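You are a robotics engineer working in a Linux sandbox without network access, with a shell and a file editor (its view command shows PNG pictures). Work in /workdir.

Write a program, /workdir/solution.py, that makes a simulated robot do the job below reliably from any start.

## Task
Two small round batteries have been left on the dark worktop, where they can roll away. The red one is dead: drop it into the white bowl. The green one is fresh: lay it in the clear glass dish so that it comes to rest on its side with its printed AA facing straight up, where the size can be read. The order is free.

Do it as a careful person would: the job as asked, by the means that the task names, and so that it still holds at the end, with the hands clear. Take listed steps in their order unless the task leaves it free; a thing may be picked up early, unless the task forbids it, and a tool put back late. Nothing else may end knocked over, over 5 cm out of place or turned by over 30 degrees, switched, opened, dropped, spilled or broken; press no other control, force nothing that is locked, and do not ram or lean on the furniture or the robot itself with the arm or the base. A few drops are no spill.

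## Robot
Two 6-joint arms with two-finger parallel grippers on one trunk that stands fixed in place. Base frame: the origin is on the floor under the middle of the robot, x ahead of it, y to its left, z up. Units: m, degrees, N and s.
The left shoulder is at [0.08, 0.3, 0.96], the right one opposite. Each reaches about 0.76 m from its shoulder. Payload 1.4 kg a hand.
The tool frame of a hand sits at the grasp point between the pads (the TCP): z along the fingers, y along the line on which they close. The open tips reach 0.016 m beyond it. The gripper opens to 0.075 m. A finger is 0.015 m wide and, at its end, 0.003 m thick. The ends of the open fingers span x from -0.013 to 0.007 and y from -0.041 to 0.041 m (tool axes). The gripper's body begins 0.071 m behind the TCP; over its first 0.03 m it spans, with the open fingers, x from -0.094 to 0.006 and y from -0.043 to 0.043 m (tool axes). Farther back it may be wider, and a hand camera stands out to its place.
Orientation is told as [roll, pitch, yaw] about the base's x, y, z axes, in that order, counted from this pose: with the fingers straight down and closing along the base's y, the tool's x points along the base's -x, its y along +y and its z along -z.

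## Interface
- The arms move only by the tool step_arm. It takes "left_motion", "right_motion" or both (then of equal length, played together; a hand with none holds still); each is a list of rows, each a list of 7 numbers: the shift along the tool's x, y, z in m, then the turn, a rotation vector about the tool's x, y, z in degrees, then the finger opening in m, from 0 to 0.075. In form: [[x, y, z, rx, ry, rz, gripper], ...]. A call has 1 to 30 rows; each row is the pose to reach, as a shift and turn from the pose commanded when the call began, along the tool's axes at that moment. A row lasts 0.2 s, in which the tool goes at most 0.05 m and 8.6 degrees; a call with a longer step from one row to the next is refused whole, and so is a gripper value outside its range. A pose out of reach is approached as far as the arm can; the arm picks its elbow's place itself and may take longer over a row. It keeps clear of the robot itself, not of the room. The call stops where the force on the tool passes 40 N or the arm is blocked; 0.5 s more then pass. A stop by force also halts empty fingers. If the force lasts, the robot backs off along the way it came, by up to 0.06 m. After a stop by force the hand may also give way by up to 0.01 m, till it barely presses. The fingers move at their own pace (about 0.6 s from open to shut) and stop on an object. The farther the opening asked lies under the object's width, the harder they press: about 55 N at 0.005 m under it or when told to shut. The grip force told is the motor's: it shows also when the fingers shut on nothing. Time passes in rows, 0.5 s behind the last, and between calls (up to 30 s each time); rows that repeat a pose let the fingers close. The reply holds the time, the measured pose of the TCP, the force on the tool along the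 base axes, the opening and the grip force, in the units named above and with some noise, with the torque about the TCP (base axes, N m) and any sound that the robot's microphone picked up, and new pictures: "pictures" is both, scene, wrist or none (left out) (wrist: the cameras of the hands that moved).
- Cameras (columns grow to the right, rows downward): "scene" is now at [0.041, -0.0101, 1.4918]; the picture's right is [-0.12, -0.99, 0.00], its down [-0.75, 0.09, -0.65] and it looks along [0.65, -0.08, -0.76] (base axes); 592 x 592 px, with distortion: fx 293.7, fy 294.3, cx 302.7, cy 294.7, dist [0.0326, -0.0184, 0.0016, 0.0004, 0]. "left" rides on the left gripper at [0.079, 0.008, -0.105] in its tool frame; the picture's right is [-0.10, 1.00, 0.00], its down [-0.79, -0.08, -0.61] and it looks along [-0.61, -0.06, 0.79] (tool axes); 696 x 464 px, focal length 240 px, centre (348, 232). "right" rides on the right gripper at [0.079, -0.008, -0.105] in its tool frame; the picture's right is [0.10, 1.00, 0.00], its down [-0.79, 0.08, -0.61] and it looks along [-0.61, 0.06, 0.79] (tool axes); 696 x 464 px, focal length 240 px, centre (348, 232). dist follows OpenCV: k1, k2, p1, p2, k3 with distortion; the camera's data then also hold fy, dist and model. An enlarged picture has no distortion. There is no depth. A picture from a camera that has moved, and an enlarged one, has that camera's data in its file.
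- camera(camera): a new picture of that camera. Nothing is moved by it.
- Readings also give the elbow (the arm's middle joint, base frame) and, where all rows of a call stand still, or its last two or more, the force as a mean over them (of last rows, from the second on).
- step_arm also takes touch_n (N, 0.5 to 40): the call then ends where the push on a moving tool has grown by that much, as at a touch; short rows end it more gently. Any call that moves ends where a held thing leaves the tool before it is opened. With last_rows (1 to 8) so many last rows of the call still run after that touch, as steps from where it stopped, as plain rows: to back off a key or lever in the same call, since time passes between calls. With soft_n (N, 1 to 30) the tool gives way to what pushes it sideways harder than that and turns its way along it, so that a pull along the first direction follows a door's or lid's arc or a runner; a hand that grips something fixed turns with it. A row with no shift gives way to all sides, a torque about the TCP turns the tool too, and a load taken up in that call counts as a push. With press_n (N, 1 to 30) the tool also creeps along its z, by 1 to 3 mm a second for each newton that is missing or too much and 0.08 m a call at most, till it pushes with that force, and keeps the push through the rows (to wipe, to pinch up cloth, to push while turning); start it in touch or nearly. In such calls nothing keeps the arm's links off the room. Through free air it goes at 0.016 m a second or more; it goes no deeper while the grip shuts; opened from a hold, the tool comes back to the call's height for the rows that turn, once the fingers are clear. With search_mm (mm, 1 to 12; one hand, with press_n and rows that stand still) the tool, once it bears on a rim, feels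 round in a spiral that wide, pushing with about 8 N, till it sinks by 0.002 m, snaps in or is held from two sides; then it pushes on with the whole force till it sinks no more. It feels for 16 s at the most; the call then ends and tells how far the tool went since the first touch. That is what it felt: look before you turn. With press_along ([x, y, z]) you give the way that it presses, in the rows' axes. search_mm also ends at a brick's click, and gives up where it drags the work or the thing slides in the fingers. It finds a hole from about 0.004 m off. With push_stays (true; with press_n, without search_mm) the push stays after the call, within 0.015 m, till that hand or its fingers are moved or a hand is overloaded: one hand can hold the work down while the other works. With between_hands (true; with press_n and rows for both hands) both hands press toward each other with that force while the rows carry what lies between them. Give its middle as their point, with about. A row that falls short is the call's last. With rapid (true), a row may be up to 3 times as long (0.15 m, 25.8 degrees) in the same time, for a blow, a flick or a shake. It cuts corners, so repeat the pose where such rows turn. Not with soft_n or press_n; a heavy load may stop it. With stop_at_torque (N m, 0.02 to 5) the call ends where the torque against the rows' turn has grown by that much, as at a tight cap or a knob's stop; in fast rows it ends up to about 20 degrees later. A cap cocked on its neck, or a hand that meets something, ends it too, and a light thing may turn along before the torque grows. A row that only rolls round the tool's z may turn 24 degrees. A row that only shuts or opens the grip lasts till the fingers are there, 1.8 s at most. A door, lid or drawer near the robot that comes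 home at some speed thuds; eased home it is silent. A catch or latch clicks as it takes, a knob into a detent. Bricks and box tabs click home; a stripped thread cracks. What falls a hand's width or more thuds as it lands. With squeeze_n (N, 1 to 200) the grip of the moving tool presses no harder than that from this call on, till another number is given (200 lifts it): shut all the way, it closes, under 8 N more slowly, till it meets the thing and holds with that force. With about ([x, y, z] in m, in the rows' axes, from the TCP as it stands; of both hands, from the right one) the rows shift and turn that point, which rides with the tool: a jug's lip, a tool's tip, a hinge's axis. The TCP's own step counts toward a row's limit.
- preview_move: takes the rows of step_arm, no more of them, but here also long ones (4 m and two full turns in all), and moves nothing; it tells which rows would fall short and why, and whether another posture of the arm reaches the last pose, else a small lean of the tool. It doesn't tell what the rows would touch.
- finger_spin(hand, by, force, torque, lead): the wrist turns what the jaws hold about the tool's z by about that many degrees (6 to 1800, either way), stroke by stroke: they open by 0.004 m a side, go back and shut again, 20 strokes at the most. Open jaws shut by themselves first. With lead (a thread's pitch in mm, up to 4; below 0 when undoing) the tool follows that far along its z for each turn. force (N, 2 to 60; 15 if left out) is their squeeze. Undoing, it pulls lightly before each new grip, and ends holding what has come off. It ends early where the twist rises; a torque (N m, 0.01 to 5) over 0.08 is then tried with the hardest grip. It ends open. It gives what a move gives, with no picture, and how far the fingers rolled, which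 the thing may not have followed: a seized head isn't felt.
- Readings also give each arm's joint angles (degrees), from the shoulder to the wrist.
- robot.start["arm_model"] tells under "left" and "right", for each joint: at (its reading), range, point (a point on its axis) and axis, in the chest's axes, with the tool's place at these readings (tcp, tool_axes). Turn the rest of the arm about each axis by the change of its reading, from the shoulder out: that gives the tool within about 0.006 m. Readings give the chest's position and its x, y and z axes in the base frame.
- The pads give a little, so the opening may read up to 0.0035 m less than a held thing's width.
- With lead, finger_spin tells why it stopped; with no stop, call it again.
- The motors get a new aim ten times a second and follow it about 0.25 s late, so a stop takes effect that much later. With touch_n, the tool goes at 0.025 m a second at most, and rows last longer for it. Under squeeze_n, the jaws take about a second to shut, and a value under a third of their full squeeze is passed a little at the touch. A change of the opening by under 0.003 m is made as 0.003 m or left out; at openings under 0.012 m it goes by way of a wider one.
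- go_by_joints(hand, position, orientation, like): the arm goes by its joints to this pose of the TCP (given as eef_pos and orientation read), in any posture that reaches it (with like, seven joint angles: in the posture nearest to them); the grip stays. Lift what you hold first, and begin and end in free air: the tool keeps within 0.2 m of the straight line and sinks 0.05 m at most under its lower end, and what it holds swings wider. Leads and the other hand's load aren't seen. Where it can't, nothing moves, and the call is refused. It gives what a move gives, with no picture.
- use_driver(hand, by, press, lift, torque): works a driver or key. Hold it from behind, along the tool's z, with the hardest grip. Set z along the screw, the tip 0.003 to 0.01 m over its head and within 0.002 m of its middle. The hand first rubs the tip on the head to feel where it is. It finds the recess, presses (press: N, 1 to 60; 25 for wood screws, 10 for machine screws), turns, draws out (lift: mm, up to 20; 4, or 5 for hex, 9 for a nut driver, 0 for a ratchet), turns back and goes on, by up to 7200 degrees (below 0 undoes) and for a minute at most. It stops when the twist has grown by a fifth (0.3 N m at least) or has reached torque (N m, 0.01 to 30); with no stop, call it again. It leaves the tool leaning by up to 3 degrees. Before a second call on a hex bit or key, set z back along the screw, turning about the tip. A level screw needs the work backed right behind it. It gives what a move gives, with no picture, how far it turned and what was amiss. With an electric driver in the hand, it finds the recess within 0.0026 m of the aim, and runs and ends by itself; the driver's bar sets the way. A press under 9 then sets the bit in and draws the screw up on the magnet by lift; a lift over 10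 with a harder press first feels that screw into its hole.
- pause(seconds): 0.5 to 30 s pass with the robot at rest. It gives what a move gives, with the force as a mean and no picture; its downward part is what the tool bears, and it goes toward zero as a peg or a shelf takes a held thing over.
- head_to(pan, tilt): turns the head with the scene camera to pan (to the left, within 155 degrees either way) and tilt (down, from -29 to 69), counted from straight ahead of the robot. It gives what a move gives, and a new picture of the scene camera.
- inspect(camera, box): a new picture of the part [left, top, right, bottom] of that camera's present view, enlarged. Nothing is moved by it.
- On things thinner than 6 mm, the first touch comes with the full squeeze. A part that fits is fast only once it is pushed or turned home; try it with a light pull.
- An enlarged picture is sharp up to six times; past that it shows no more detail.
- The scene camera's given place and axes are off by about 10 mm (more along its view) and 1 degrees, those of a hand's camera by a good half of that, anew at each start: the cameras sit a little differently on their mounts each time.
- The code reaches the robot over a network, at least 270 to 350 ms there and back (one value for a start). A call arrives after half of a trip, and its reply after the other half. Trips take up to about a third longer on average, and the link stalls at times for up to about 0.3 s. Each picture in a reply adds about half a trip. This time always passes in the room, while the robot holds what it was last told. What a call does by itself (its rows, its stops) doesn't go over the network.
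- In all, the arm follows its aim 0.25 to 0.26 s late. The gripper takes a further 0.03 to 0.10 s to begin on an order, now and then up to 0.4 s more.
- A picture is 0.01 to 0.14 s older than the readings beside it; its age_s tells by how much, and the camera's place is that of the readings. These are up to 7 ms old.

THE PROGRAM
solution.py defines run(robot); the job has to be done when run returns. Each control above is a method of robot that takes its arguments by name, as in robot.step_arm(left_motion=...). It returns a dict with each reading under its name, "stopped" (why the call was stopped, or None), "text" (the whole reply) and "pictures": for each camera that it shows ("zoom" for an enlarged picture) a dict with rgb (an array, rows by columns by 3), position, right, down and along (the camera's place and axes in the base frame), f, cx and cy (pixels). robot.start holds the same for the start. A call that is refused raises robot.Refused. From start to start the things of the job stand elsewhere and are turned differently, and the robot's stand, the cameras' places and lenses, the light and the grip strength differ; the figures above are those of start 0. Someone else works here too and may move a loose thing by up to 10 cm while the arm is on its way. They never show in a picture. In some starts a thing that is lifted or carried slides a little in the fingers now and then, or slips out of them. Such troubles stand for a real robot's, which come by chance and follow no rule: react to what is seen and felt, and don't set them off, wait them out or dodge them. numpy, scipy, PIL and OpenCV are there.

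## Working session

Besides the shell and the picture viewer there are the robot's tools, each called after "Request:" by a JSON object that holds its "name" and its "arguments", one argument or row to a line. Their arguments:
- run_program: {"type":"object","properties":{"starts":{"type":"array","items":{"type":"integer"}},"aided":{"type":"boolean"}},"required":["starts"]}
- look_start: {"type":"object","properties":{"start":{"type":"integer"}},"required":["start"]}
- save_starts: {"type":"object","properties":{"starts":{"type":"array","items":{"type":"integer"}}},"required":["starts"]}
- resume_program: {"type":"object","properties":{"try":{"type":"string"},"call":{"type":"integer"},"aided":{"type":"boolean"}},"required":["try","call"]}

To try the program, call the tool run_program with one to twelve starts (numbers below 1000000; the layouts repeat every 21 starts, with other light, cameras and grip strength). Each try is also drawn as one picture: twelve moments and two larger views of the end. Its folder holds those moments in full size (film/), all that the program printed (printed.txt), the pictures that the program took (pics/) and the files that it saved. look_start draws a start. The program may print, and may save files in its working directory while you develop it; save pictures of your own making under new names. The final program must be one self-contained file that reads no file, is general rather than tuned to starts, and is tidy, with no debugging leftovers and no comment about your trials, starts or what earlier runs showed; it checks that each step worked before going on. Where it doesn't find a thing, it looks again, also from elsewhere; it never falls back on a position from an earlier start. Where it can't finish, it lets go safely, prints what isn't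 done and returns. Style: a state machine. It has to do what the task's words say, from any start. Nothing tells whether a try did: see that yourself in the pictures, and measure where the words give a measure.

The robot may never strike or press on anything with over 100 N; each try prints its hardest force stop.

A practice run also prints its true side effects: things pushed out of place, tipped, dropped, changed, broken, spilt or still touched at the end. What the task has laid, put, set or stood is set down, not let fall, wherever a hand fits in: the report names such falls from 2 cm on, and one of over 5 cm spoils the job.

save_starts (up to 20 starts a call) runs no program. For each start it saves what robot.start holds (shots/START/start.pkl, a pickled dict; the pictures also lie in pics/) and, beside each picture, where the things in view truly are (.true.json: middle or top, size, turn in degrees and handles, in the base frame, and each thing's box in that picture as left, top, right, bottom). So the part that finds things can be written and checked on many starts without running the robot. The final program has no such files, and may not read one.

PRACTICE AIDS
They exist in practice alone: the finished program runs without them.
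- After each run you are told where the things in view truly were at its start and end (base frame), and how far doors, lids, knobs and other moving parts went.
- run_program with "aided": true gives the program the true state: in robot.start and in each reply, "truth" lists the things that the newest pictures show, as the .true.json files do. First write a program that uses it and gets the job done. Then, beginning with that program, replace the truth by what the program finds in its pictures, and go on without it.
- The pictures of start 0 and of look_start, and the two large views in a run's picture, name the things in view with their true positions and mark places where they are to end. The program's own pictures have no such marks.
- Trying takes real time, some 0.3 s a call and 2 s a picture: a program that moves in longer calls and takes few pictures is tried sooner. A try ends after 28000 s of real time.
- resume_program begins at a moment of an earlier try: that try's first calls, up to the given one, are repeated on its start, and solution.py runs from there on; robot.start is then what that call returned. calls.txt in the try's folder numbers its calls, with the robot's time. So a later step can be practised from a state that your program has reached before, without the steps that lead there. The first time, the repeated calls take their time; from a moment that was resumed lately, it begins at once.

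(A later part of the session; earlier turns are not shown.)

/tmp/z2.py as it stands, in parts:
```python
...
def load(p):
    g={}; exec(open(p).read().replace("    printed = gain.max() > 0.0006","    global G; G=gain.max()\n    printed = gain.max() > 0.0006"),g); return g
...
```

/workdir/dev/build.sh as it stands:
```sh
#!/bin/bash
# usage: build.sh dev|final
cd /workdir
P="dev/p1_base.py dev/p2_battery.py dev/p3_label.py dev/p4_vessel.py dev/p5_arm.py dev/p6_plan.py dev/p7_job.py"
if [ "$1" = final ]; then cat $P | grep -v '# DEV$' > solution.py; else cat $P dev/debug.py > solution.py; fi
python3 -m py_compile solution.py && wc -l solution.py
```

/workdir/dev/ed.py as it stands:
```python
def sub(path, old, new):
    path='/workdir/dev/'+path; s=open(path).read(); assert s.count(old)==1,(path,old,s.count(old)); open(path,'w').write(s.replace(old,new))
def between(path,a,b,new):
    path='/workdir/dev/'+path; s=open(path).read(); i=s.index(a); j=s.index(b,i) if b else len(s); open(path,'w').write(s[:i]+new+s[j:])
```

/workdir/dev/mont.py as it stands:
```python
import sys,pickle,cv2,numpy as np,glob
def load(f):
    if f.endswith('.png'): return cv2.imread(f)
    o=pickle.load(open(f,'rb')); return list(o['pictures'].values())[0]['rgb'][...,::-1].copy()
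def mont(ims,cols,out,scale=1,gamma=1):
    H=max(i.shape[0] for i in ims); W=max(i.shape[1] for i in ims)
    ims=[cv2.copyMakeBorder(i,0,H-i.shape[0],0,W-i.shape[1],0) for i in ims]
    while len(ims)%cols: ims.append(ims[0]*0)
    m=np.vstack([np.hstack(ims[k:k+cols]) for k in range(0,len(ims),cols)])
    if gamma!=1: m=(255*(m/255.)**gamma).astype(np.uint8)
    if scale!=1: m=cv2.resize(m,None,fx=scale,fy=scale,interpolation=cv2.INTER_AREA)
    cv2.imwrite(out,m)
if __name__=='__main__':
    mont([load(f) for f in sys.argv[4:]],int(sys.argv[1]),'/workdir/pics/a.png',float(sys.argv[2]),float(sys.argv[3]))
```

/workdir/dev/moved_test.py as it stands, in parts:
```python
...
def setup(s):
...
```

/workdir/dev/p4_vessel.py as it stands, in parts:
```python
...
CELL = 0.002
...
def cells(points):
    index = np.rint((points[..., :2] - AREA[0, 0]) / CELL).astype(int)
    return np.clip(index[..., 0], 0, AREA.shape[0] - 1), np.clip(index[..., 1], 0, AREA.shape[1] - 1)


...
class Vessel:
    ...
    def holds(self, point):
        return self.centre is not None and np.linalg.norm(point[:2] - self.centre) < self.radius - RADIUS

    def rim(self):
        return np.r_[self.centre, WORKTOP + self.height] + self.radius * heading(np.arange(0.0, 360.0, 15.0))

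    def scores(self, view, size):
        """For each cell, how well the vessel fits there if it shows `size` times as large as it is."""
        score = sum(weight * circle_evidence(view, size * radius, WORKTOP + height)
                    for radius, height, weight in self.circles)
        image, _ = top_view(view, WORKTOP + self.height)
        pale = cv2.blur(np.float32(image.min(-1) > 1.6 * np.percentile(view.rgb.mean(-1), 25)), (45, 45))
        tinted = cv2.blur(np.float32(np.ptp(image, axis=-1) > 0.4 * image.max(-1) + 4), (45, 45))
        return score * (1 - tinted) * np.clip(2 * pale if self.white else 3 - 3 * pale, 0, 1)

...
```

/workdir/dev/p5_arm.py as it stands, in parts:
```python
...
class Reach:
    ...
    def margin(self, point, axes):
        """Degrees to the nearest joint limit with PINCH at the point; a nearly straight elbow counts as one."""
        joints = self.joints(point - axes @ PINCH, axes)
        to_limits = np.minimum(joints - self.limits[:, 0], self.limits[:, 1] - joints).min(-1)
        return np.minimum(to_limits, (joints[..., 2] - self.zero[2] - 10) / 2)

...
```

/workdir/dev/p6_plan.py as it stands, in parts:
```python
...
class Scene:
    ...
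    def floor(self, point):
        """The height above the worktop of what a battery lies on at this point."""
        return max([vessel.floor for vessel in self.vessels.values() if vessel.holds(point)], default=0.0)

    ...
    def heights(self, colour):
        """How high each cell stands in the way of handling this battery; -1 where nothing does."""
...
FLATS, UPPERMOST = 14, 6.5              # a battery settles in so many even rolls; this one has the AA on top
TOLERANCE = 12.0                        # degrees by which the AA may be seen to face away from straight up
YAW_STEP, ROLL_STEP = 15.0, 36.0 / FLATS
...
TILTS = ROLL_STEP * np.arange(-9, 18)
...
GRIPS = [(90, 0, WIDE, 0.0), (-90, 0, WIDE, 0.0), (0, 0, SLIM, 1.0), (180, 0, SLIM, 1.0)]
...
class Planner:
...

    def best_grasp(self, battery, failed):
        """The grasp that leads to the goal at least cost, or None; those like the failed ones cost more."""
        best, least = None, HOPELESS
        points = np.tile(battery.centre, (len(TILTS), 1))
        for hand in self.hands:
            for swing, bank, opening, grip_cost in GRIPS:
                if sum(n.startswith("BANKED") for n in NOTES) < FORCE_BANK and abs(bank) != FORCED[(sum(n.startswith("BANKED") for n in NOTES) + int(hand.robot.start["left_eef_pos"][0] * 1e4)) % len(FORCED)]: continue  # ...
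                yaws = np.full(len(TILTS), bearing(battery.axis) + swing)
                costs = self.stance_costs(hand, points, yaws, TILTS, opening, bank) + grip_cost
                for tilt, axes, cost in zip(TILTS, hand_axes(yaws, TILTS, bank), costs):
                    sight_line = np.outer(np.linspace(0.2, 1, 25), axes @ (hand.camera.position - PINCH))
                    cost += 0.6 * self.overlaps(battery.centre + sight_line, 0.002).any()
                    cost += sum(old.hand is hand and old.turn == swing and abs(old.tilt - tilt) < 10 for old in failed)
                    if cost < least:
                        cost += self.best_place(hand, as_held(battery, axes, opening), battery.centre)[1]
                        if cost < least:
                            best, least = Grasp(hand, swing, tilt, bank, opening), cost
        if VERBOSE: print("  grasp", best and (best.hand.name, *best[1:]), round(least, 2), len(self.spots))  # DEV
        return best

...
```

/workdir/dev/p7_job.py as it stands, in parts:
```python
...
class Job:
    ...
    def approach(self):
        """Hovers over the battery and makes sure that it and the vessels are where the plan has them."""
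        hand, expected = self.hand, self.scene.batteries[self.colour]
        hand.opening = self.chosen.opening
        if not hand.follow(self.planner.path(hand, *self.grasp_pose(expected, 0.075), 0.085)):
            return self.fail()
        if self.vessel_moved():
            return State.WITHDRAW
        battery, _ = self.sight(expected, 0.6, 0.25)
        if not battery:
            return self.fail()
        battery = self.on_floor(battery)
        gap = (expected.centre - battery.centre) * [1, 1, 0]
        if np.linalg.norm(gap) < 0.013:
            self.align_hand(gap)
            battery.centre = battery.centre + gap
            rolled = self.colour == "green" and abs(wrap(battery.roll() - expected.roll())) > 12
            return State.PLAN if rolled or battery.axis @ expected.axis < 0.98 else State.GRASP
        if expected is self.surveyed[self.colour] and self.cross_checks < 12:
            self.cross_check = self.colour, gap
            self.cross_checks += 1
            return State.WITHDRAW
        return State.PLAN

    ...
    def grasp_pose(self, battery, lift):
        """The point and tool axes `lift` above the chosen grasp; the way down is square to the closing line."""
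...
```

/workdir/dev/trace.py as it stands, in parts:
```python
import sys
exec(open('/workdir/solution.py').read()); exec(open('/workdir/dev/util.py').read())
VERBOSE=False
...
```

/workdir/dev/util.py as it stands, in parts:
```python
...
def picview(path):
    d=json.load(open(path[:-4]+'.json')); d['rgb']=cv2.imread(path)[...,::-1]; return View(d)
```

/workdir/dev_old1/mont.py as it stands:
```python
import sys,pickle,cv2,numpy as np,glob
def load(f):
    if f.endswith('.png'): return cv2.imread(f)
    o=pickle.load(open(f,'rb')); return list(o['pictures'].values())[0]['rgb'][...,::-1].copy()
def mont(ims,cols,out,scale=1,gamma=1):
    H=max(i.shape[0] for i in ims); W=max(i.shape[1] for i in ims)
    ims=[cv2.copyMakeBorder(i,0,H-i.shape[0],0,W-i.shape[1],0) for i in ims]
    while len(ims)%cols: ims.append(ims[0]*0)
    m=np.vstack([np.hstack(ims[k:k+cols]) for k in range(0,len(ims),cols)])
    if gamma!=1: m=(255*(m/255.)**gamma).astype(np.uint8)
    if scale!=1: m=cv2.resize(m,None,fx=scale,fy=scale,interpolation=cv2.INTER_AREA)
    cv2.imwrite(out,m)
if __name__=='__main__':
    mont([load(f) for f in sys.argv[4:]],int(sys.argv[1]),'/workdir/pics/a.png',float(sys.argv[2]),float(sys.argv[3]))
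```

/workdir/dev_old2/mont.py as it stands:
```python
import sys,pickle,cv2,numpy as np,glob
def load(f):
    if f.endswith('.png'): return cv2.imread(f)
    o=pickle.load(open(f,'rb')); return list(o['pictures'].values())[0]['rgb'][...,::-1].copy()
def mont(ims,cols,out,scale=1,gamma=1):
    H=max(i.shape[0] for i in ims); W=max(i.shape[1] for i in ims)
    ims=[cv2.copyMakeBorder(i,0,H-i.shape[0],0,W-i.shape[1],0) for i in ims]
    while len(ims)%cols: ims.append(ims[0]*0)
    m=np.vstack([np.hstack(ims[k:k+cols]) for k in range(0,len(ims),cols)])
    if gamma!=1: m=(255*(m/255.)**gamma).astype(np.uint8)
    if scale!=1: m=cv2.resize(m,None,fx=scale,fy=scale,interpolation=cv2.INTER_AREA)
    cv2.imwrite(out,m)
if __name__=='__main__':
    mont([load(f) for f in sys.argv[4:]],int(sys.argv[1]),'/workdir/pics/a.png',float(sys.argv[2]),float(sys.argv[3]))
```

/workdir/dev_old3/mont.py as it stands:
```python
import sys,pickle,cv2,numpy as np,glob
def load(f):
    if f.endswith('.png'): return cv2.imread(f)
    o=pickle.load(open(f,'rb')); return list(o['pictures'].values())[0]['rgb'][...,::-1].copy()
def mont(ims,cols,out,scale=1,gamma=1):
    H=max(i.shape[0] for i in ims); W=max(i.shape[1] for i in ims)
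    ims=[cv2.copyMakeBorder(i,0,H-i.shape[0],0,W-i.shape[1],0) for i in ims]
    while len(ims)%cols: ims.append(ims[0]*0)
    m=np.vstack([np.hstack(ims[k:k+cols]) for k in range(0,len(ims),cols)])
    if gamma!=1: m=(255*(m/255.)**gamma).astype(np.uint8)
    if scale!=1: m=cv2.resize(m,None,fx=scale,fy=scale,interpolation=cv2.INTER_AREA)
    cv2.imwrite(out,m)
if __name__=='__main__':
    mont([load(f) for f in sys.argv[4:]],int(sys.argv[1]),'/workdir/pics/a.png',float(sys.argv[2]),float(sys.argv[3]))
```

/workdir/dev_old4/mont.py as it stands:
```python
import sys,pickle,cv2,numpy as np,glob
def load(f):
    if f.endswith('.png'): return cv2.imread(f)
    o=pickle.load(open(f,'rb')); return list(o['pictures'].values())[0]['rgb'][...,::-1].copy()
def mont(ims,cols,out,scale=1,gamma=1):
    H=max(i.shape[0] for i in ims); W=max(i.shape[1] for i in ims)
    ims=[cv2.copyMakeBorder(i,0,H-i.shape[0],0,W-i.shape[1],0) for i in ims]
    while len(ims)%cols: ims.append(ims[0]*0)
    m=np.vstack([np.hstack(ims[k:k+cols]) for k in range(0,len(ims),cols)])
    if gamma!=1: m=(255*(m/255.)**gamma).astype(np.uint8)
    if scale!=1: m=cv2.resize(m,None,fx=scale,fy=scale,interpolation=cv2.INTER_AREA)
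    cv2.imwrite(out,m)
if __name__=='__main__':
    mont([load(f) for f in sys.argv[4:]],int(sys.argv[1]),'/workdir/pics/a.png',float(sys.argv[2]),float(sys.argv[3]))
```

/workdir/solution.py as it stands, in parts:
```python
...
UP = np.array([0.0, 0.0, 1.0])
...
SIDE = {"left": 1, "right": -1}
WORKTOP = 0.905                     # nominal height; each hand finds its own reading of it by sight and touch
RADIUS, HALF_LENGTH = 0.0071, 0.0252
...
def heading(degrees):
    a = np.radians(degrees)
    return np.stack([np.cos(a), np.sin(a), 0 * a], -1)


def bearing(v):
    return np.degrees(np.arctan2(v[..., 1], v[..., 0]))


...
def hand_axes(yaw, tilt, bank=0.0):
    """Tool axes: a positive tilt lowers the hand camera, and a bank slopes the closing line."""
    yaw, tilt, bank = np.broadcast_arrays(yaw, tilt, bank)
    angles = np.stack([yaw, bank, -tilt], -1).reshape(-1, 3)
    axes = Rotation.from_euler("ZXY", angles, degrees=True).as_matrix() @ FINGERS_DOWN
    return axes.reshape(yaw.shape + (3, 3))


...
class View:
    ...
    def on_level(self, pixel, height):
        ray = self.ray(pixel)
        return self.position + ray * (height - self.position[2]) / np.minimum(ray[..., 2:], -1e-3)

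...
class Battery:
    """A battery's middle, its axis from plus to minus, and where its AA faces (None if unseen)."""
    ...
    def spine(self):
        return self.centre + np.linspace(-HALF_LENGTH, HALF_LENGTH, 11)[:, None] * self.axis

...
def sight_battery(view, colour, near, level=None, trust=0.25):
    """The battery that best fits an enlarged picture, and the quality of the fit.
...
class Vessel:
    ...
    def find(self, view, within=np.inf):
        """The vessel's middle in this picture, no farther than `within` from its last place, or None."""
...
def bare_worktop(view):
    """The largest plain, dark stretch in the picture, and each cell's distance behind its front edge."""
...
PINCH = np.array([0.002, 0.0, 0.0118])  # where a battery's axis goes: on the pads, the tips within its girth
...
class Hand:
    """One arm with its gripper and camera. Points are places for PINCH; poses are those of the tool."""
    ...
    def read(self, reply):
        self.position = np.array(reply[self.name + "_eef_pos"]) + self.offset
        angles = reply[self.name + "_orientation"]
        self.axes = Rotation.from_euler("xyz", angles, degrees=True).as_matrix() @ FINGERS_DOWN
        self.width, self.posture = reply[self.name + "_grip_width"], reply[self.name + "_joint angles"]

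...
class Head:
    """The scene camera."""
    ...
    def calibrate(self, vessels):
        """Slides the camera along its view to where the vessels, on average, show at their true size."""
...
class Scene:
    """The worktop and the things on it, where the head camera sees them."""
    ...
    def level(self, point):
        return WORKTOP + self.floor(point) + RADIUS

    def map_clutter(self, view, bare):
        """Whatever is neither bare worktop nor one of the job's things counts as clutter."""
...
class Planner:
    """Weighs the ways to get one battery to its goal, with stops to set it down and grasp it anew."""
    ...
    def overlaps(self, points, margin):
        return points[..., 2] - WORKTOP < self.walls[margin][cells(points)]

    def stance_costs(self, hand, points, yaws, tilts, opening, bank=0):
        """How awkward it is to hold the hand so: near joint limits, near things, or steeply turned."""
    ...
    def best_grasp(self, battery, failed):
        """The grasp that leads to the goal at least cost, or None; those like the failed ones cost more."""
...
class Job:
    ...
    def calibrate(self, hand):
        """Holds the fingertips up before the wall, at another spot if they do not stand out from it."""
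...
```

```bash
cd /workdir; cat dev/p1_base.py; sed -n 105,200p runs/027_start425/calls.txt
```

```text
"""Drops the red battery into the white bowl and lays the green one in the glass dish with its AA up.

The head camera surveys the worktop and a hand camera guides each grasp. The green battery is held by its
two ends, so that tilting the hand rolls it; where one tilt is not enough, it is set down and taken again.
"""
from collections import namedtuple
from enum import Enum, auto

import cv2
import numpy as np
from scipy import ndimage, stats
from scipy.optimize import least_squares
from scipy.spatial.transform import Rotation

UP = np.array([0.0, 0.0, 1.0])
FINGERS_DOWN = np.diag([-1.0, 1.0, -1.0])
SIDE = {"left": 1, "right": -1}

WORKTOP = 0.905                     # nominal height; each hand finds its own reading of it by sight and touch
RADIUS, HALF_LENGTH = 0.0071, 0.0252
SLEEVE = (-0.0142, 0.0243)          # coloured part, along the axis from the plus to the minus end


def unit(v):
    return v / np.linalg.norm(v, axis=-1, keepdims=True)


def wrap(angle):
    return (angle + 180.0) % 360.0 - 180.0


def heading(degrees):
    a = np.radians(degrees)
    return np.stack([np.cos(a), np.sin(a), 0 * a], -1)


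def bearing(v):
    return np.degrees(np.arctan2(v[..., 1], v[..., 0]))


def roll_of(axis, face):
    """The angle about a lying battery's axis by which `face` is turned away from up."""
    return np.degrees(np.arctan2((np.cross(UP, face) * axis).sum(-1), face[..., 2]))


def turn(axis, degrees):
    return Rotation.from_rotvec(unit(np.asarray(axis, float)) * degrees, degrees=True).as_matrix()


def turn_between(a, b):
    """The smallest rotation that takes direction a to direction b."""
    return Rotation.align_vectors([b], [a])[0].as_matrix()


def hand_axes(yaw, tilt, bank=0.0):
    """Tool axes: a positive tilt lowers the hand camera, and a bank slopes the closing line."""
    yaw, tilt, bank = np.broadcast_arrays(yaw, tilt, bank)
    angles = np.stack([yaw, bank, -tilt], -1).reshape(-1, 3)
    axes = Rotation.from_euler("ZXY", angles, degrees=True).as_matrix() @ FINGERS_DOWN
    return axes.reshape(yaw.shape + (3, 3))


def hand_angles(axes):
    yaw, bank, pitch = Rotation.from_matrix(axes @ FINGERS_DOWN).as_euler("ZXY", degrees=True)
    return np.array([yaw, -pitch, bank])


class View:
    """A picture together with its camera."""

    def __init__(self, picture):
        self.rgb = np.asarray(picture["rgb"], np.float32)
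        self.position = np.array(picture["position"], float)
        axes = np.array([picture[k] for k in ("right", "down", "along")], float)
        self.axes = Rotation.from_matrix(axes).as_matrix()
        self.f = np.array([picture["f"], picture.get("fy", picture["f"])], float)
        self.centre = np.array([picture["cx"], picture["cy"]], float) - 0.5
        self.dist = np.array(picture.get("dist", np.zeros(5)), float)
        self.size = np.array(self.rgb.shape[1::-1])

    def _distort(self, p):
        k1, k2, p1, p2, k3 = self.dist
        x, y = p[..., 0], p[..., 1]
        r2 = np.minimum(x * x + y * y, 3.0)
        gain = 1 + r2 * (k1 + r2 * (k2 + r2 * k3))
        return np.stack([x * gain + 2 * p1 * x * y + p2 * (r2 + 2 * x * x),
                         y * gain + 2 * p2 * x * y + p1 * (r2 + 2 * y * y)], -1)

    def project(self, points):
        local = (points - self.position) @ self.axes.T
        flat = local[..., :2] / np.maximum(local[..., 2:], 1e-3)
        return (self._distort(flat) if self.dist.any() else flat) * self.f + self.centre

    def ray(self, pixel):
        seen = (np.asarray(pixel, float) - self.centre) / self.f
        flat = seen.copy()
        for _ in range(8):
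            flat += seen - self._distort(flat)
        return unit(np.concatenate([flat, np.ones_like(flat[..., :1])], -1) @ self.axes)

    def on_level(self, pixel, height):
        ray = self.ray(pixel)
        return self.position + ray * (height - self.position[2]) / np.minimum(ray[..., 2:], -1e-3)

    def shows(self, pixel, margin=0):
        return ((pixel >= margin) & (pixel <= self.size - 1 - margin)).all(-1)


def zoom_box(pixel, frame, zoom):
    size = np.round(frame / zoom)
    corner = np.clip(np.round(pixel - size / 2), 0, frame - size)
    return [int(v) for v in (*corner, *(corner + size))]


def sample(image, pixel):
    return ndimage.map_coordinates(image, [pixel[..., 1], pixel[..., 0]], order=1, mode="nearest")
105 236.8 s step_arm
106 237.1 s inspect
107 239.0 s step_arm
108 241.9 s step_arm
109 242.2 s camera
110 244.9 s step_arm
111 246.0 s go_by_joints
112 251.7 s step_arm
113 253.1 s head_to
114 254.2 s inspect
115 255.3 s inspect
116 271.0 s step_arm
117 271.3 s camera
118 272.3 s inspect
119 274.9 s step_arm
120 280.6 s step_arm
121 281.9 s head_to
122 283.3 s inspect
123 284.3 s inspect
124 294.4 s step_arm
125 294.8 s camera
126 296.0 s inspect
127 298.4 s step_arm
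128 304.0 s step_arm
129 305.4 s head_to
130 306.7 s inspect
131 307.7 s inspect
132 318.8 s step_arm
133 319.1 s camera
134 320.2 s inspect
135 322.5 s step_arm
136 328.2 s step_arm
137 329.7 s head_to
138 330.9 s inspect
139 332.6 s inspect
140 342.8 s step_arm
141 343.2 s camera
142 344.4 s inspect
143 346.8 s step_arm
144 352.4 s step_arm
145 353.9 s head_to
146 355.1 s inspect
147 356.3 s inspect
148 366.3 s step_arm
149 366.6 s camera
150 367.6 s inspect
151 369.9 s step_arm
152 375.5 s step_arm
153 376.9 s head_to
154 378.1 s inspect
155 379.1 s inspect
156 389.3 s step_arm
157 389.6 s camera
158 390.6 s inspect
159 393.1 s step_arm
160 398.8 s step_arm
161 400.1 s head_to
162 401.4 s inspect
163 402.7 s inspect
164 413.5 s step_arm
165 413.8 s camera
166 414.9 s inspect
167 417.4 s step_arm
168 423.1 s step_arm
169 424.5 s head_to
170 425.6 s inspect
171 427.4 s inspect
172 437.3 s step_arm
173 437.6 s camera
174 438.7 s inspect
175 440.9 s step_arm
176 446.5 s step_arm
177 447.9 s head_to
178 449.0 s inspect
179 450.2 s inspect
180 460.7 s step_arm
181 461.0 s camera
182 462.0 s inspect
183 464.2 s step_arm
184 469.9 s step_arm
185 471.2 s head_to
186 472.3 s inspect
187 473.5 s inspect
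188 483.1 s step_arm
189 483.4 s camera
190 484.6 s inspect
191 487.1 s step_arm
192 492.8 s step_arm
193 494.1 s head_to
194 495.4 s inspect
195 496.8 s inspect
196 507.1 s step_arm
197 507.4 s camera
198 508.4 s inspect
199 511.9 s step_arm
200 512.2 s inspect
```

```bash
cd /workdir; ls runs/027_start425/pics | sed -n 1,400p | tr '\n' ' ' | cut -c1-3500; echo; cat dev/util.py; cat dev/picmap.py
```

```text
000_left.json 000_left.png 000_right.json 000_right.png 000_scene.json 000_scene.png 004_zoom.json 004_zoom.png 010_zoom.json 010_zoom.png 013_scene.json 013_scene.png 014_zoom.json 014_zoom.png 016_zoom.json 016_zoom.png 019_scene.json 019_scene.png 020_zoom.json 020_zoom.png 024_scene.json 024_scene.png 025_zoom.json 025_zoom.png 026_zoom.json 026_zoom.png 029_scene.json 029_scene.png 030_zoom.json 030_zoom.png 032_zoom.json 032_zoom.png 035_zoom.json 035_zoom.png 040_zoom.json 040_zoom.png 045_zoom.json 045_zoom.png 048_zoom.json 048_zoom.png 054_zoom.json 054_zoom.png 069_scene.json 069_scene.png 070_zoom.json 070_zoom.png 071_zoom.json 071_zoom.png 074_scene.json 074_scene.png 075_zoom.json 075_zoom.png 077_zoom.json 077_zoom.png 082_zoom.json 082_zoom.png 087_zoom.json 087_zoom.png 091_zoom.json 091_zoom.png 096_zoom.json 096_zoom.png 106_scene.json 106_scene.png 107_zoom.json 107_zoom.png 108_zoom.json 108_zoom.png 111_scene.json 111_scene.png 112_zoom.json 112_zoom.png 114_zoom.json 114_zoom.png 119_zoom.json 119_zoom.png 121_zoom.json 121_zoom.png 125_zoom.json 125_zoom.png 131_zoom.json 131_zoom.png 134_scene.json 134_scene.png 138_scene.json 138_scene.png 139_zoom.json 139_zoom.png 140_zoom.json 140_zoom.png 143_scene.json 143_scene.png 144_zoom.json 144_zoom.png 147_scene.json 147_scene.png 148_zoom.json 148_zoom.png 149_zoom.json 149_zoom.png 151_scene.json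 151_scene.png 152_zoom.json 152_zoom.png 155_scene.json 155_scene.png 156_zoom.json 156_zoom.png 157_zoom.json 157_zoom.png 159_scene.json 159_scene.png 160_zoom.json 160_zoom.png 163_scene.json 163_scene.png 164_zoom.json 164_zoom.png 165_zoom.json 165_zoom.png 167_scene.json 167_scene.png 168_zoom.json 168_zoom.png 171_scene.json 171_scene.png 172_zoom.json 172_zoom.png 173_zoom.json 173_zoom.png 175_scene.json 175_scene.png 176_zoom.json 176_zoom.png 179_scene.json 179_scene.png 180_zoom.json 180_zoom.png 181_zoom.json 181_zoom.png 183_scene.json 183_scene.png 184_zoom.json 184_zoom.png 187_scene.json 187_scene.png 188_zoom.json 188_zoom.png 189_zoom.json 189_zoom.png 191_scene.json 191_scene.png 192_zoom.json 192_zoom.png 195_scene.json 195_scene.png 196_zoom.json 196_zoom.png 197_zoom.json 197_zoom.png 199_scene.json 199_scene.png 200_zoom.json 200_zoom.png 203_scene.json 203_scene.png 204_zoom.json 204_zoom.png 205_zoom.json 205_zoom.png 207_scene.json 207_scene.png 208_zoom.json 208_zoom.png 211_scene.json 211_scene.png 212_zoom.json 212_zoom.png 213_zoom.json 213_zoom.png 215_scene.json 215_scene.png 216_zoom.json 216_zoom.png 219_scene.json 219_scene.png 220_zoom.json 220_zoom.png 221_zoom.json 221_zoom.png 223_scene.json 223_scene.png 224_zoom.json 224_zoom.png 226_zoom.json 226_zoom.png 229_zoom.json 229_zoom.png 233_zoom.json 233_zoom.png 237_zoom.json 237_zoom.png 241_zoom.json 241_zoom.png 252_scene.json 252_scene.png 258_scene.json 258_scene.png 259_zoom.json 259_zoom.png 260_zoom.json 260_zoom.png 262_scene.json 262_scene.png 263_zoom.json 263_zoom.png 265_zoom.json 265_zoom.png 269_zoom.json 269_zoom.png 273_zoom.json 273_zoom.png 279_zoom.json 279_zoom.png 282_scene.json 282_scene.png 286_scene.json 286_scene.png 287_zoom.json 287_zoom.png 288_zoom.json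 288_zoom.png 290_scene.json 290_scene.png 291_zoom.json 291_zoom.png 293_zoom.json 293_zoom.png 295_zoom.json 295_zoom.png 299_zoom.json 299_zoom.png 303_zoom.json 303_zoom.png 309_zoom.json 309_zoom.png 314_zoom.json 314_zoom.png 316_scene.json 316_scene.png 317_zoom.json 317_zoom.png 331_scene.json 331

import pickle,glob,sys,os,json
sys.path.insert(0,'/workdir/dev')
from mont import mont
np.set_printoptions(precision=4,suppress=True,linewidth=200)
def draw(view,pts,col=(0,255,255),im=None,g=0.7):
    if im is None: im=(255*(view.rgb[...,::-1]/255.)**g).astype(np.uint8).copy()
    for u in view.project(pts).reshape(-1,2):
        if view.shows(u): cv2.circle(im,(int(round(u[0]*8)),int(round(u[1]*8))),8,col,-1,cv2.LINE_AA,3)
    return im
def picview(path):
    d=json.load(open(path[:-4]+'.json')); d['rgb']=cv2.imread(path)[...,::-1]; return View(d)
import re,glob,sys
def picmap(run):
    calls=[int(m.group(1)) for l in open(run+'/log.txt') if (m:=re.match(r'\s+# (\d+) ',l))]
    files=sorted([f for f in glob.glob(run+'/pics/*.png') if not f.split('/')[-1].startswith('000')],key=lambda f:int(f.split('/')[-1].split('_')[0]))
    return dict(zip(calls,files))
if __name__=='__main__':
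    m=picmap(sys.argv[1]); print(' '.join(m[int(n)] for n in sys.argv[2:]))
```

```bash
cd /workdir; mkdir -p dev_old5 && cp dev/p*.py dev_old5/; cat > dev/hidden_test.py <<'EOF'
import sys
exec(open('/workdir/solution.py').read()); exec(open('/workdir/dev/util.py').read())
VERBOSE=False; FORCE_BANK=0; NOTES=[]
class R: pass
P='/workdir/runs/027_start425/pics/'
st=pickle.load(open('/workdir/shots/5/start.pkl','rb')); r=R(); r.start=st
hands=[Hand(r,n) for n in SIDE]; sc=Scene(); v=picview(P+'147_scene.png')
h=Head(r); h.whole=v; h.calibrate(sc.vessels.values())
bare,sc.inland=bare_worktop(v)
for ve in sc.vessels.values(): ve.centre=ve.find(v); print(ve.name,ve.centre)
for c,f in (('red','148'),('green','149')):
    z=picview(P+f+'_zoom.png'); z.position=z.position+h.error*z.axes[2]
    place=z.on_level(z.size/2,WORKTOP+RADIUS)
    b,q=sight_battery(z,c,Battery(place,heading(0.)),sc.level(place)); b.face=UP; sc.batteries[c]=b; print(c,b.centre,bearing(b.axis),q)
sc.map_clutter(v,bare)
pl=Planner(sc,hands,'red'); b=sc.batteries['red']; failed=[]
print('distance from bowl',np.linalg.norm(b.centre[:2]-sc.vessels['red'].centre))
for k in range(12):
    g=pl.best_grasp(b,failed)
    if g is None: print('none'); break
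    ax=hand_axes(bearing(b.axis)+g.turn,g.tilt,g.bank)
    c0=pl.stance_costs(g.hand,b.centre[None],np.array([bearing(b.axis)+g.turn]),np.array([g.tilt]),g.opening,g.bank)[0]
    eye=b.centre+ax@(g.hand.camera.position-PINCH)
    def hid(eye):
        sp=b.spine(); lines=sp[:,None]+np.linspace(0.1,1,25)[:,None]*(eye-sp)[:,None]
        return pl.overlaps(lines,0.002).any(-1).mean()
    print(k,g.hand.name,np.round(g[1:],3),'stance',round(c0,2),'hidden',[round(hid(eye+l*UP),2) for l in (0,0.012,0.035,0.075)]); failed.append(g)
EOF
python3 dev/hidden_test.py
```

```text
white bowl [0.372 0.176]
glass dish [ 0.414 -0.18 ]
red [0.4275 0.0903 0.9117] -148.04335413538752 0.7321428571428571
green [0.5369 0.0646 0.9111] 98.89807109471687 0.8214285714285714
distance from bowl 0.10211510228217881
0 left [90.    10.286  0.     0.068] stance 0.02 hidden [np.float64(1.0), np.float64(1.0), np.float64(1.0), np.float64(1.0)]
1 left [90.     0.     0.     0.068] stance 0.52 hidden [np.float64(1.0), np.float64(1.0), np.float64(0.55), np.float64(0.0)]
2 left [90.    10.286  0.     0.068] stance 0.02 hidden [np.float64(1.0), np.float64(1.0), np.float64(1.0), np.float64(1.0)]
3 left [90.     0.     0.     0.068] stance 0.52 hidden [np.float64(1.0), np.float64(1.0), np.float64(0.55), np.float64(0.0)]
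4 left [90.    10.286  0.     0.068] stance 0.02 hidden [np.float64(1.0), np.float64(1.0), np.float64(1.0), np.float64(1.0)]
5 left [90.    20.571  0.     0.068] stance 2.08 hidden [np.float64(1.0), np.float64(1.0), np.float64(1.0), np.float64(1.0)]
6 left [90.     0.     0.     0.068] stance 0.52 hidden [np.float64(1.0), np.float64(1.0), np.float64(0.55), np.float64(0.0)]
7 left [90.    10.286  0.     0.068] stance 0.02 hidden [np.float64(1.0), np.float64(1.0), np.float64(1.0), np.float64(1.0)]
8 left [90.    20.571  0.     0.068] stance 2.08 hidden [np.float64(1.0), np.float64(1.0), np.float64(1.0), np.float64(1.0)]
9 left [90.     0.     0.     0.068] stance 0.52 hidden [np.float64(1.0), np.float64(1.0), np.float64(0.55), np.float64(0.0)]
10 right [180.     20.571  20.      0.028] stance 0.71 hidden [np.float64(0.0), np.float64(0.0), np.float64(0.0), np.float64(0.0)]
11 right [180.     30.857  20.      0.028] stance 0.74 hidden [np.float64(0.0), np.float64(0.0), np.float64(0.0), np.float64(0.0)]
```

```bash
cd /workdir; cat >> dev/hidden_test.py <<'EOF'
pts=np.tile(b.centre,(len(TILTS),1))
print(np.round(TILTS))
for hand in hands:
  for swing,bank,op,gc in GRIPS[:4]+[g for g in GRIPS[4:] if g[1]==0 and g[0] in (0,180,20,-20,160,200)]:
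    yaws=np.full(len(TILTS),bearing(b.axis)+swing)
    print(hand.name,swing,round(op,3),np.round(pl.stance_costs(hand,pts,yaws,TILTS,op,bank),1)[3::2], np.round(hand.reach.margin(pts,hand_axes(yaws,TILTS,bank)))[3::2])
EOF
python3 dev/hidden_test.py | tail -22
```

```text
11 right [180.     30.857  20.      0.028] stance 0.74 hidden [np.float64(0.0), np.float64(0.0), np.float64(0.0), np.float64(0.0)]
[-23. -21. -18. -15. -13. -10.  -8.  -5.  -3.   0.   3.   5.   8.  10.  13.  15.  18.  21.  23.  26.  28.  31.  33.  36.  39.  41.  44.]
left 90 0.068 [ inf  inf  inf  0.5  0.   0.   0.5  2.1  2.3  8.1 16.5 17.8] [-22. -19.  -4.   6.  15.  23.  27.  31.  35.  38.  41.  44.]
left -90 0.068 [inf inf inf inf inf inf inf inf inf inf inf inf] [-27. -28. -29. -30. -32. -33. -35. -36. -38. -40. -42. -45.]
left 0 0.022 [inf inf inf inf inf inf inf inf inf inf inf inf] [ 11.   9.   7.   5.   3.   1.  -2.  -4.  -7. -14. -21. -34.]
left 180 0.022 [inf inf inf 8.1 8.3 8.3 8.4 8.4 8.5 8.8 8.5 8.5] [-5.  1.  6. 10. 15. 19. 22. 26. 29. 31. 33. 34.]
left -20 0.042 [inf inf inf inf inf inf inf inf inf inf inf inf] [-12. -13. -14. -16. -18. -20. -22. -24. -26. -30. -39. -43.]
left 160 0.042 [ inf  inf  inf 15.9  9.4 16.1 16.5 16.7 17.2 17.5 18.  18.4] [-21. -11.  -0.   8.  15.  21.  27.  30.  33.  36.  38.  41.]
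left 0 0.036 [inf inf inf inf inf inf inf inf inf inf inf inf] [ 11.   9.   7.   5.   3.   1.  -2.  -4.  -7. -14. -21. -34.]
left 180 0.036 [ inf  inf  inf 16.6 10.6 10.4 16.6 10.2 10.4 17.5 10.8 11.2] [-5.  1.  6. 10. 15. 19. 22. 26. 29. 31. 33. 34.]
left 20 0.042 [ 8.9 15.6 15.8 16.  15.9 10.  16.6 17.1  inf  inf  inf  inf] [18. 17. 16. 15. 14. 12. 10.  8.  6.  2. -1. -5.]
left 200 0.042 [ inf  inf  inf  inf 18.9 18.5 17.7 17.1 16.9 16.9 16.6 10. ] [ 8. 10. 12. 13. 14. 15. 16. 16. 17. 16. 16. 15.]
right 90 0.068 [inf inf inf inf inf inf inf inf inf inf inf inf] [ -7.  -8.  -9. -10. -11. -13. -14. -16. -18. -20. -22. -25.]
right -90 0.068 [inf inf inf inf inf inf inf inf inf inf inf inf] [-13. -12. -10.  -9.  -8.  -7.  -7.  -6.  -5.  -5.  -5.  -5.]
right 0 0.022 [inf inf inf inf inf inf inf inf inf inf inf inf] [-45. -45. -45. -46. -46. -47. -48. -49. -50. -50. -51. -52.]
right 180 0.022 [inf inf inf inf inf inf inf inf 8.5 8.7 8.4 8.4] [-20. -16. -12.  -8.  -5.  -5.  -5.   0.  12.  19.  25.  29.]
right -20 0.042 [inf inf inf inf inf inf inf inf inf inf inf inf] [-22. -22. -23. -24. -25. -27. -28. -30. -32. -34. -37. -41.]
right 160 0.042 [ inf  inf  inf  inf  inf  inf  inf  inf 17.4 17.5 18.  18.4] [-18. -15. -12.  -8.  -5.  -5.  -5.  -5.   8.  15.  21.  25.]
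right 0 0.036 [inf inf inf inf inf inf inf inf inf inf inf inf] [-45. -45. -45. -46. -46. -47. -48. -49. -50. -50. -51. -52.]
right 180 0.036 [ inf  inf  inf  inf  inf  inf  inf  inf 10.4 17.4 10.7 11.1] [-20. -16. -12.  -8.  -5.  -5.  -5.   0.  12.  19.  25.  29.]
right 20 0.042 [inf inf inf inf inf inf inf inf inf inf inf inf] [-56. -56. -56. -56. -56. -57. -57. -57. -58. -58. -58. -59.]
right 200 0.042 [ inf  inf  inf  inf  inf  inf  inf  inf 16.7 16.8 16.5  9.9] [-20. -16. -12.  -8.  -5.  -5.  -5.   1.  13.  20.  26.  30.]
```

```bash
cd /workdir/dev; cat > /tmp/e.py <<'EOF'
from ed import *
sub('p4_vessel.py','''    def scores(self, view, size):''','''    def hides(self, points, eye):
        """The share of these points that lie behind the wall, or nearly so, for an eye above the rim."""
        at_rim = points + (eye - points) * (WORKTOP + self.height - points[:, 2:]) / (eye[2] - points[:, 2:])
        inward = self.radius - np.linalg.norm(at_rim[:, :2] - self.centre, axis=-1)
        return np.mean(inward < 0.008 if self.holds(points.mean(0)) else inward > -0.008)

    def scores(self, view, size):''')
sub('p6_plan.py','''                    sight_line = np.outer(np.linspace(0.2, 1, 25), axes @ (hand.camera.position - PINCH))
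                    cost += 0.6 * self.overlaps(battery.centre + sight_line, 0.002).any()
                    cost += sum(old.hand is hand and old.turn == swing and abs(old.tilt - tilt) < 10 for old in failed)
                    if cost < least:
''','''                    cost += sum(old.hand is hand and old.turn == swing and abs(old.tilt - tilt) < 12
                                for old in failed) ** 1.5
                    if cost < least:
                        cost += self.view_cost(battery, axes @ (hand.camera.position - PINCH))
''')
sub('p6_plan.py','''    def best_grasp(self, battery, failed):''','''    def view_cost(self, battery, to_camera):
        """How badly a grasp lets its camera see the battery: from the grasp itself, and from where the hand hovers."""
        sight_line = battery.centre + np.outer(np.linspace(0.2, 1, 25), to_camera)
        hidden = self.scene.vessels["red"].hides(battery.spine(), battery.centre + to_camera + HOVER * UP)
        return 0.6 * self.overlaps(sight_line, 0.002).any() + 6 * hidden

    def best_grasp(self, battery, failed):''')
sub('p6_plan.py','''TOLERANCE = 12.0   ''','''HOVER = 0.075                           # how high above a grasp the hand stops for its first look
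TOLERANCE = 12.0   ''')
sub('p7_job.py','self.grasp_pose(expected, 0.075)','self.grasp_pose(expected, HOVER)')
EOF
PYTHONPATH=. python3 /tmp/e.py; cd ..; dev/build.sh final; python3 dev/hidden_test.py | head -17; awk 'length>120' solution.py
```

```text
1378 solution.py
white bowl [0.372 0.176]
glass dish [ 0.414 -0.18 ]
red [0.4275 0.0903 0.9117] -148.04335413538752 0.7321428571428571
green [0.5369 0.0646 0.9111] 98.89807109471687 0.8214285714285714
distance from bowl 0.10211510228217881
0 left [90.     0.     0.     0.068] stance 0.52 hidden [np.float64(1.0), np.float64(1.0), np.float64(0.55), np.float64(0.0)]
1 left [90.     0.     0.     0.068] stance 0.52 hidden [np.float64(1.0), np.float64(1.0), np.float64(0.55), np.float64(0.0)]
2 left [90.     0.     0.     0.068] stance 0.52 hidden [np.float64(1.0), np.float64(1.0), np.float64(0.55), np.float64(0.0)]
3 right [180.     20.571  20.      0.028] stance 0.71 hidden [np.float64(0.0), np.float64(0.0), np.float64(0.0), np.float64(0.0)]
4 right [180.     33.429  20.      0.028] stance 0.76 hidden [np.float64(0.0), np.float64(0.0), np.float64(0.0), np.float64(0.0)]
5 left [180.     41.143  20.      0.028] stance 1.13 hidden [np.float64(0.0), np.float64(0.0), np.float64(0.0), np.float64(0.0)]
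6 left [ 30.    -20.571   0.      0.045] stance 3.6 hidden [np.float64(0.0), np.float64(0.0), np.float64(0.0), np.float64(0.0)]
7 right [180.     20.571  20.      0.028] stance 0.71 hidden [np.float64(0.0), np.float64(0.0), np.float64(0.0), np.float64(0.0)]
8 right [180.     33.429  20.      0.028] stance 0.76 hidden [np.float64(0.0), np.float64(0.0), np.float64(0.0), np.float64(0.0)]
9 left [180.     41.143  20.      0.028] stance 1.13 hidden [np.float64(0.0), np.float64(0.0), np.float64(0.0), np.float64(0.0)]
10 left [90.     0.     0.     0.068] stance 0.52 hidden [np.float64(1.0), np.float64(1.0), np.float64(0.55), np.float64(0.0)]
11 left [ 30.    -20.571   0.      0.045] stance 3.6 hidden [np.float64(0.0), np.float64(0.0), np.float64(0.0), np.float64(0.0)]
```

```bash
cd /workdir; cat dev/moved_test.py; nproc
```

```text
import sys
exec(open('/workdir/solution.py').read()); exec(open('/workdir/dev/util.py').read())
from multiprocessing import Pool
class R: pass
VERBOSE=False
def setup(s):
    st=pickle.load(open(f'/workdir/shots/{s}/start.pkl','rb')); r=R(); r.start=st
    T=json.load(open(glob.glob(f'/workdir/shots/{s}/pics/*scene*.true.json')[0])); T=T if isinstance(T,list) else T['things']
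    run=glob.glob(f'/workdir/runs/01[89]_start{210+s}')[0]
    hv=picview(sorted(glob.glob(run+'/pics/*_scene.png'))[1])
    hands=[Hand(r,n) for n in SIDE]; sc=Scene(); v=View(st['pictures']['scene'])
    h=Head(None); h.whole=hv; h.calibrate(sc.vessels.values())
    bare,sc.inland=bare_worktop(hv)
    for ve in sc.vessels.values(): ve.centre=ve.find(hv)
    zooms=sorted(glob.glob(run+'/pics/*_zoom.png'))
    for c in ('red','green'):
        places=[hv.on_level(np.argwhere(b).mean(0)[::-1],WORKTOP+RADIUS) for b in colour_blobs(hv,c,1)]
        places=[p for p in places if abs(p[1])<0.3 and p[0]<0.7 and sc.inland[cells(p)]>0]
        best=None
        for t in T:
            if t['name']=='aa battery':
                for p in places[:4]:
                    d=np.linalg.norm(p[:2]-t['centre'][:2])
                    if best is None or d<best[0]: best=(d,p,t)
        if best and best[0]<0.04:
            ax=heading(best[2]['yaw']); sc.batteries[c]=Battery(best[1],ax,turn(ax,43)@UP)
    sc.map_clutter(hv,bare)
    return hands,sc,hv
def one(s):
    hands,sc,hv=setup(s); out=[]
    for c in ('red','green'):
        b=sc.batteries[c]
        if b is None: out.append((s,c,None)); continue
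        pl=Planner(sc,hands,c); H=sc.heights(c)
        res=[]
        for d in (0.05,0.095):
            for a in range(0,360,30):
                m=Battery(b.centre+d*heading(a),b.axis,b.face)
                if (H[cells(m.spine())]>0).any() or ndimage.distance_transform_edt(H<0)[cells(m.spine())].min()*CELL<0.012 or sc.floor(m.centre) or sc.inland[cells(m.centre)]<0.02: continue
                g=pl.best_grasp(m,[])
                cost=np.inf if g is None else pl.stance_costs(g.hand,m.centre[None],np.array([bearing(m.axis)+g.turn]),np.array([g.tilt]),g.opening,g.bank)[0]+0.15*abs(g.bank)
                res.append((d,a,m.centre[:2],cost))
        out.append((s,c,res))
    return out
if __name__=='__main__':
    n=bad=poor=0
    for out in Pool(os.cpu_count()).imap(one,list(map(int,sys.argv[1:])) or range(21)):
        for s,c,res in out:
            if res is None: print(s,c,'none'); continue
            n+=len(res); B=[r for r in res if not np.isfinite(r[3])]; P=[r for r in res if 6.5<r[3]<np.inf]; bad+=len(B); poor+=len(P)
            if B or P: print(s,c,len(res),'NONE',[tuple(np.round(r[2],2).tolist()) for r in B],'POOR',[(*np.round(r[2],2).tolist(),round(float(r[3]))) for r in P])
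    print(n,bad,poor)
2
```

```bash
cd /workdir; P=runs/027_start425/pics; python3 dev/mont.py 3 0.55 0.8 $P/144_zoom.png $P/152_zoom.png $P/160_zoom.png $P/168_zoom.png $P/176_zoom.png $P/184_zoom.png; for k in 144 152 160 168 176 184; do python3 -c "
import json;d=json.load(open('$P/${k}_zoom.json'));print($k,d['position'],d['along'])"; done
```

```text
144 [0.3673, 0.193, 1.0933] [0.3416, -0.6344, -0.6935]
152 [0.3657, 0.192, 1.0929] [0.346, -0.6312, -0.6942]
160 [0.3635, 0.2052, 1.0798] [0.3711, -0.7104, -0.5979]
168 [0.3672, 0.1931, 1.0933] [0.341, -0.6343, -0.6938]
176 [0.3558, 0.2169, 1.0659] [0.4244, -0.7865, -0.4486]
184 [0.3629, 0.2049, 1.0797] [0.375, -0.7083, -0.5981]
```

View /workdir/pics/a.png

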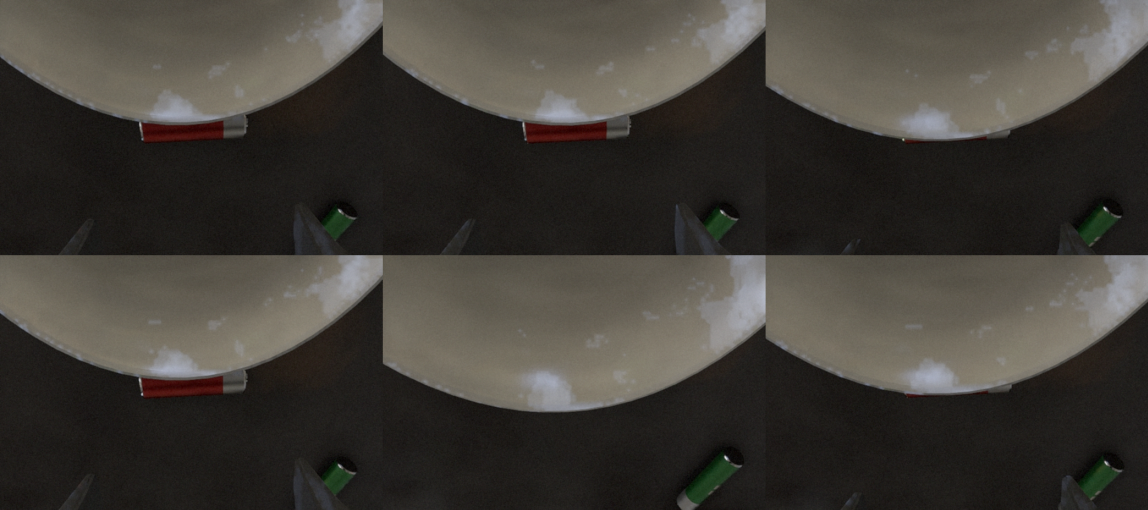

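```bash
cd /workdir/dev; cat > /tmp/e.py <<'EOF'
from ed import *
sub('p4_vessel.py','''        """The share of these points that lie behind the wall, or nearly so, for an eye above the rim."""
        at_rim = points + (eye - points) * (WORKTOP + self.height - points[:, 2:]) / (eye[2] - points[:, 2:])
        inward = self.radius - np.linalg.norm(at_rim[:, :2] - self.centre, axis=-1)
        return np.mean(inward < 0.008 if self.holds(points.mean(0)) else inward > -0.008)
''','''        """The share of these points that lie behind the wall, or nearly so, as seen from the eye."""
        lines = points + np.linspace(0.1, 1, 40)[:, None, None] * (eye - points)
        radius, height = np.linalg.norm(lines[..., :2] - self.centre, axis=-1), lines[..., 2] - WORKTOP
        on_wall = np.abs(radius - np.interp(height, *self.wall.T[::-1])) < 0.004
        return (on_wall & (height < self.height + 0.003)).any(0).mean()
''')
sub('p6_plan.py','''        """How badly a grasp lets its camera see the battery: from the grasp itself, and from where the hand hovers."""
        sight_line = battery.centre + np.outer(np.linspace(0.2, 1, 25), to_camera)
        hidden = self.scene.vessels["red"].hides(battery.spine(), battery.centre + to_camera + HOVER * UP)
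''','''        """How badly a grasp lets its camera see the battery: glass only blurs it, but the bowl hides it."""
        sight_line = battery.centre + np.outer(np.linspace(0.2, 1, 25), to_camera)
        hidden = self.scene.vessels["red"].hides(battery.spine(), battery.centre + to_camera + 0.012 * UP)
''')
sub('p6_plan.py','''HOVER = 0.075                           # how high above a grasp the hand stops for its first look
''','')
sub('p7_job.py','self.grasp_pose(expected, HOVER)','self.grasp_pose(expected, 0.075)')
EOF
PYTHONPATH=. python3 /tmp/e.py; cd ..; dev/build.sh final; python3 dev/hidden_test.py | head -17 | cut -c1-70; awk 'length>120' solution.py
cat > dev/compare_test.py <<'EOF'
import sys
src=open('/workdir/dev/moved_test.py').read().split('def one')[0]
exec(src)
old={}; exec(open('/tmp/final_v4.py').read(),old)
def desc(g,pl,m):
    if g is None: return 'None'
    ax=hand_axes(bearing(m.axis)+g.turn,g.tilt,g.bank)
    h=pl.scene.vessels['red'].hides(m.spine(),m.centre+ax@(g.hand.camera.position-PINCH)+0.012*UP)
    c=pl.stance_costs(g.hand,m.centre[None],np.array([bearing(m.axis)+g.turn]),np.array([g.tilt]),g.opening,g.bank)[0]
    return f'{g.hand.name[0]} {g.turn} t{g.tilt:.0f} b{g.bank} c{c:.1f} h{h:.1f}'
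def one(s):
    hands,sc,hv=setup(s); out=[]; n=0
    for c in ('red','green'):
        b=sc.batteries[c]
        if b is None: continue
        pl=Planner(sc,hands,c); H=sc.heights(c); D=ndimage.distance_transform_edt(H<0)*CELL
        for d,a in [(0,0)]+[(0.07,a) for a in range(0,360,60)]:
            m=Battery(b.centre+d*heading(a),b.axis,b.face)
            if d and (D[cells(m.spine())].min()<0.012 or sc.floor(m.centre) or sc.inland[cells(m.centre)]<0.02): continue
            n+=1
            x,y=desc(old['Planner'].best_grasp(pl,m,[]),pl,m),desc(pl.best_grasp(m,[]),pl,m)
            if x!=y or not x.endswith('h0.0'): out.append(f"{s} {c} {d} {a} r={np.linalg.norm(m.centre[:2]-sc.vessels['red'].centre):.3f}: {x} -> {y}")
    return n,out
if __name__=='__main__':
    N=0
    for n,out in Pool(2).imap(one,range(21)):
        N+=n
        for l in out: print(l,flush=True)
    print(N)
EOF
time python3 dev/compare_test.py
```

```text
1378 solution.py
white bowl [0.372 0.176]
glass dish [ 0.414 -0.18 ]
red [0.4275 0.0903 0.9117] -148.04335413538752 0.7321428571428571
green [0.5369 0.0646 0.9111] 98.89807109471687 0.8214285714285714
distance from bowl 0.10211510228217881
0 right [180.     20.571  20.      0.028] stance 0.71 hidden [np.float
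1 right [180.     33.429  20.      0.028] stance 0.76 hidden [np.float
2 left [180.     41.143  20.      0.028] stance 1.13 hidden [np.float6
3 left [ 30.    -20.571   0.      0.045] stance 3.6 hidden [np.float64
4 right [180.     20.571  20.      0.028] stance 0.71 hidden [np.float
5 right [180.     33.429  20.      0.028] stance 0.76 hidden [np.float
6 left [180.     41.143  20.      0.028] stance 1.13 hidden [np.float6
7 left [ 30.    -20.571   0.      0.045] stance 3.6 hidden [np.float64
8 right [195.     36.     20.      0.032] stance 2.32 hidden [np.float
9 left [90.    10.286  0.     0.068] stance 0.02 hidden [np.float64(1.
10 left [ 40.    -10.286   0.      0.048] stance 3.32 hidden [np.float
11 right [165.     15.429  20.      0.032] stance 2.45 hidden [np.floa
3 red 0.07 60 r=0.150: l 0 t39 b0 c1.0 h1.0 -> l 0 t39 b0 c1.0 h1.0
6 red 0.07 60 r=0.163: l 90 t36 b0 c0.7 h1.0 -> l 140 t41 b0 c0.8 h0.0
6 red 0.07 120 r=0.109: l 90 t21 b0 c2.4 h1.0 -> r 180 t44 b0 c2.9 h0.0
8 green 0.07 120 r=0.128: l 180 t26 b0 c0.0 h1.0 -> l 150 t18 b0 c0.5 h0.0
10 red 0.07 0 r=0.100: l 90 t-10 b0 c2.6 h0.2 -> l 90 t-13 b0 c2.7 h0.0
11 green 0.07 120 r=0.123: l 190 t5 b0 c0.2 h0.3 -> l 170 t5 b0 c0.6 h0.2
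12 green 0 0 r=0.120: l -90 t10 b0 c0.1 h0.9 -> r 0 t33 b0 c0.6 h0.0
17 green 0.07 60 r=0.120: l -90 t13 b0 c0.5 h0.7 -> l 0 t33 b0 c0.6 h0.0
Still running in the background as job /tmp/bash_jobs.1000/98a42aa69681 (pid 8588).
```

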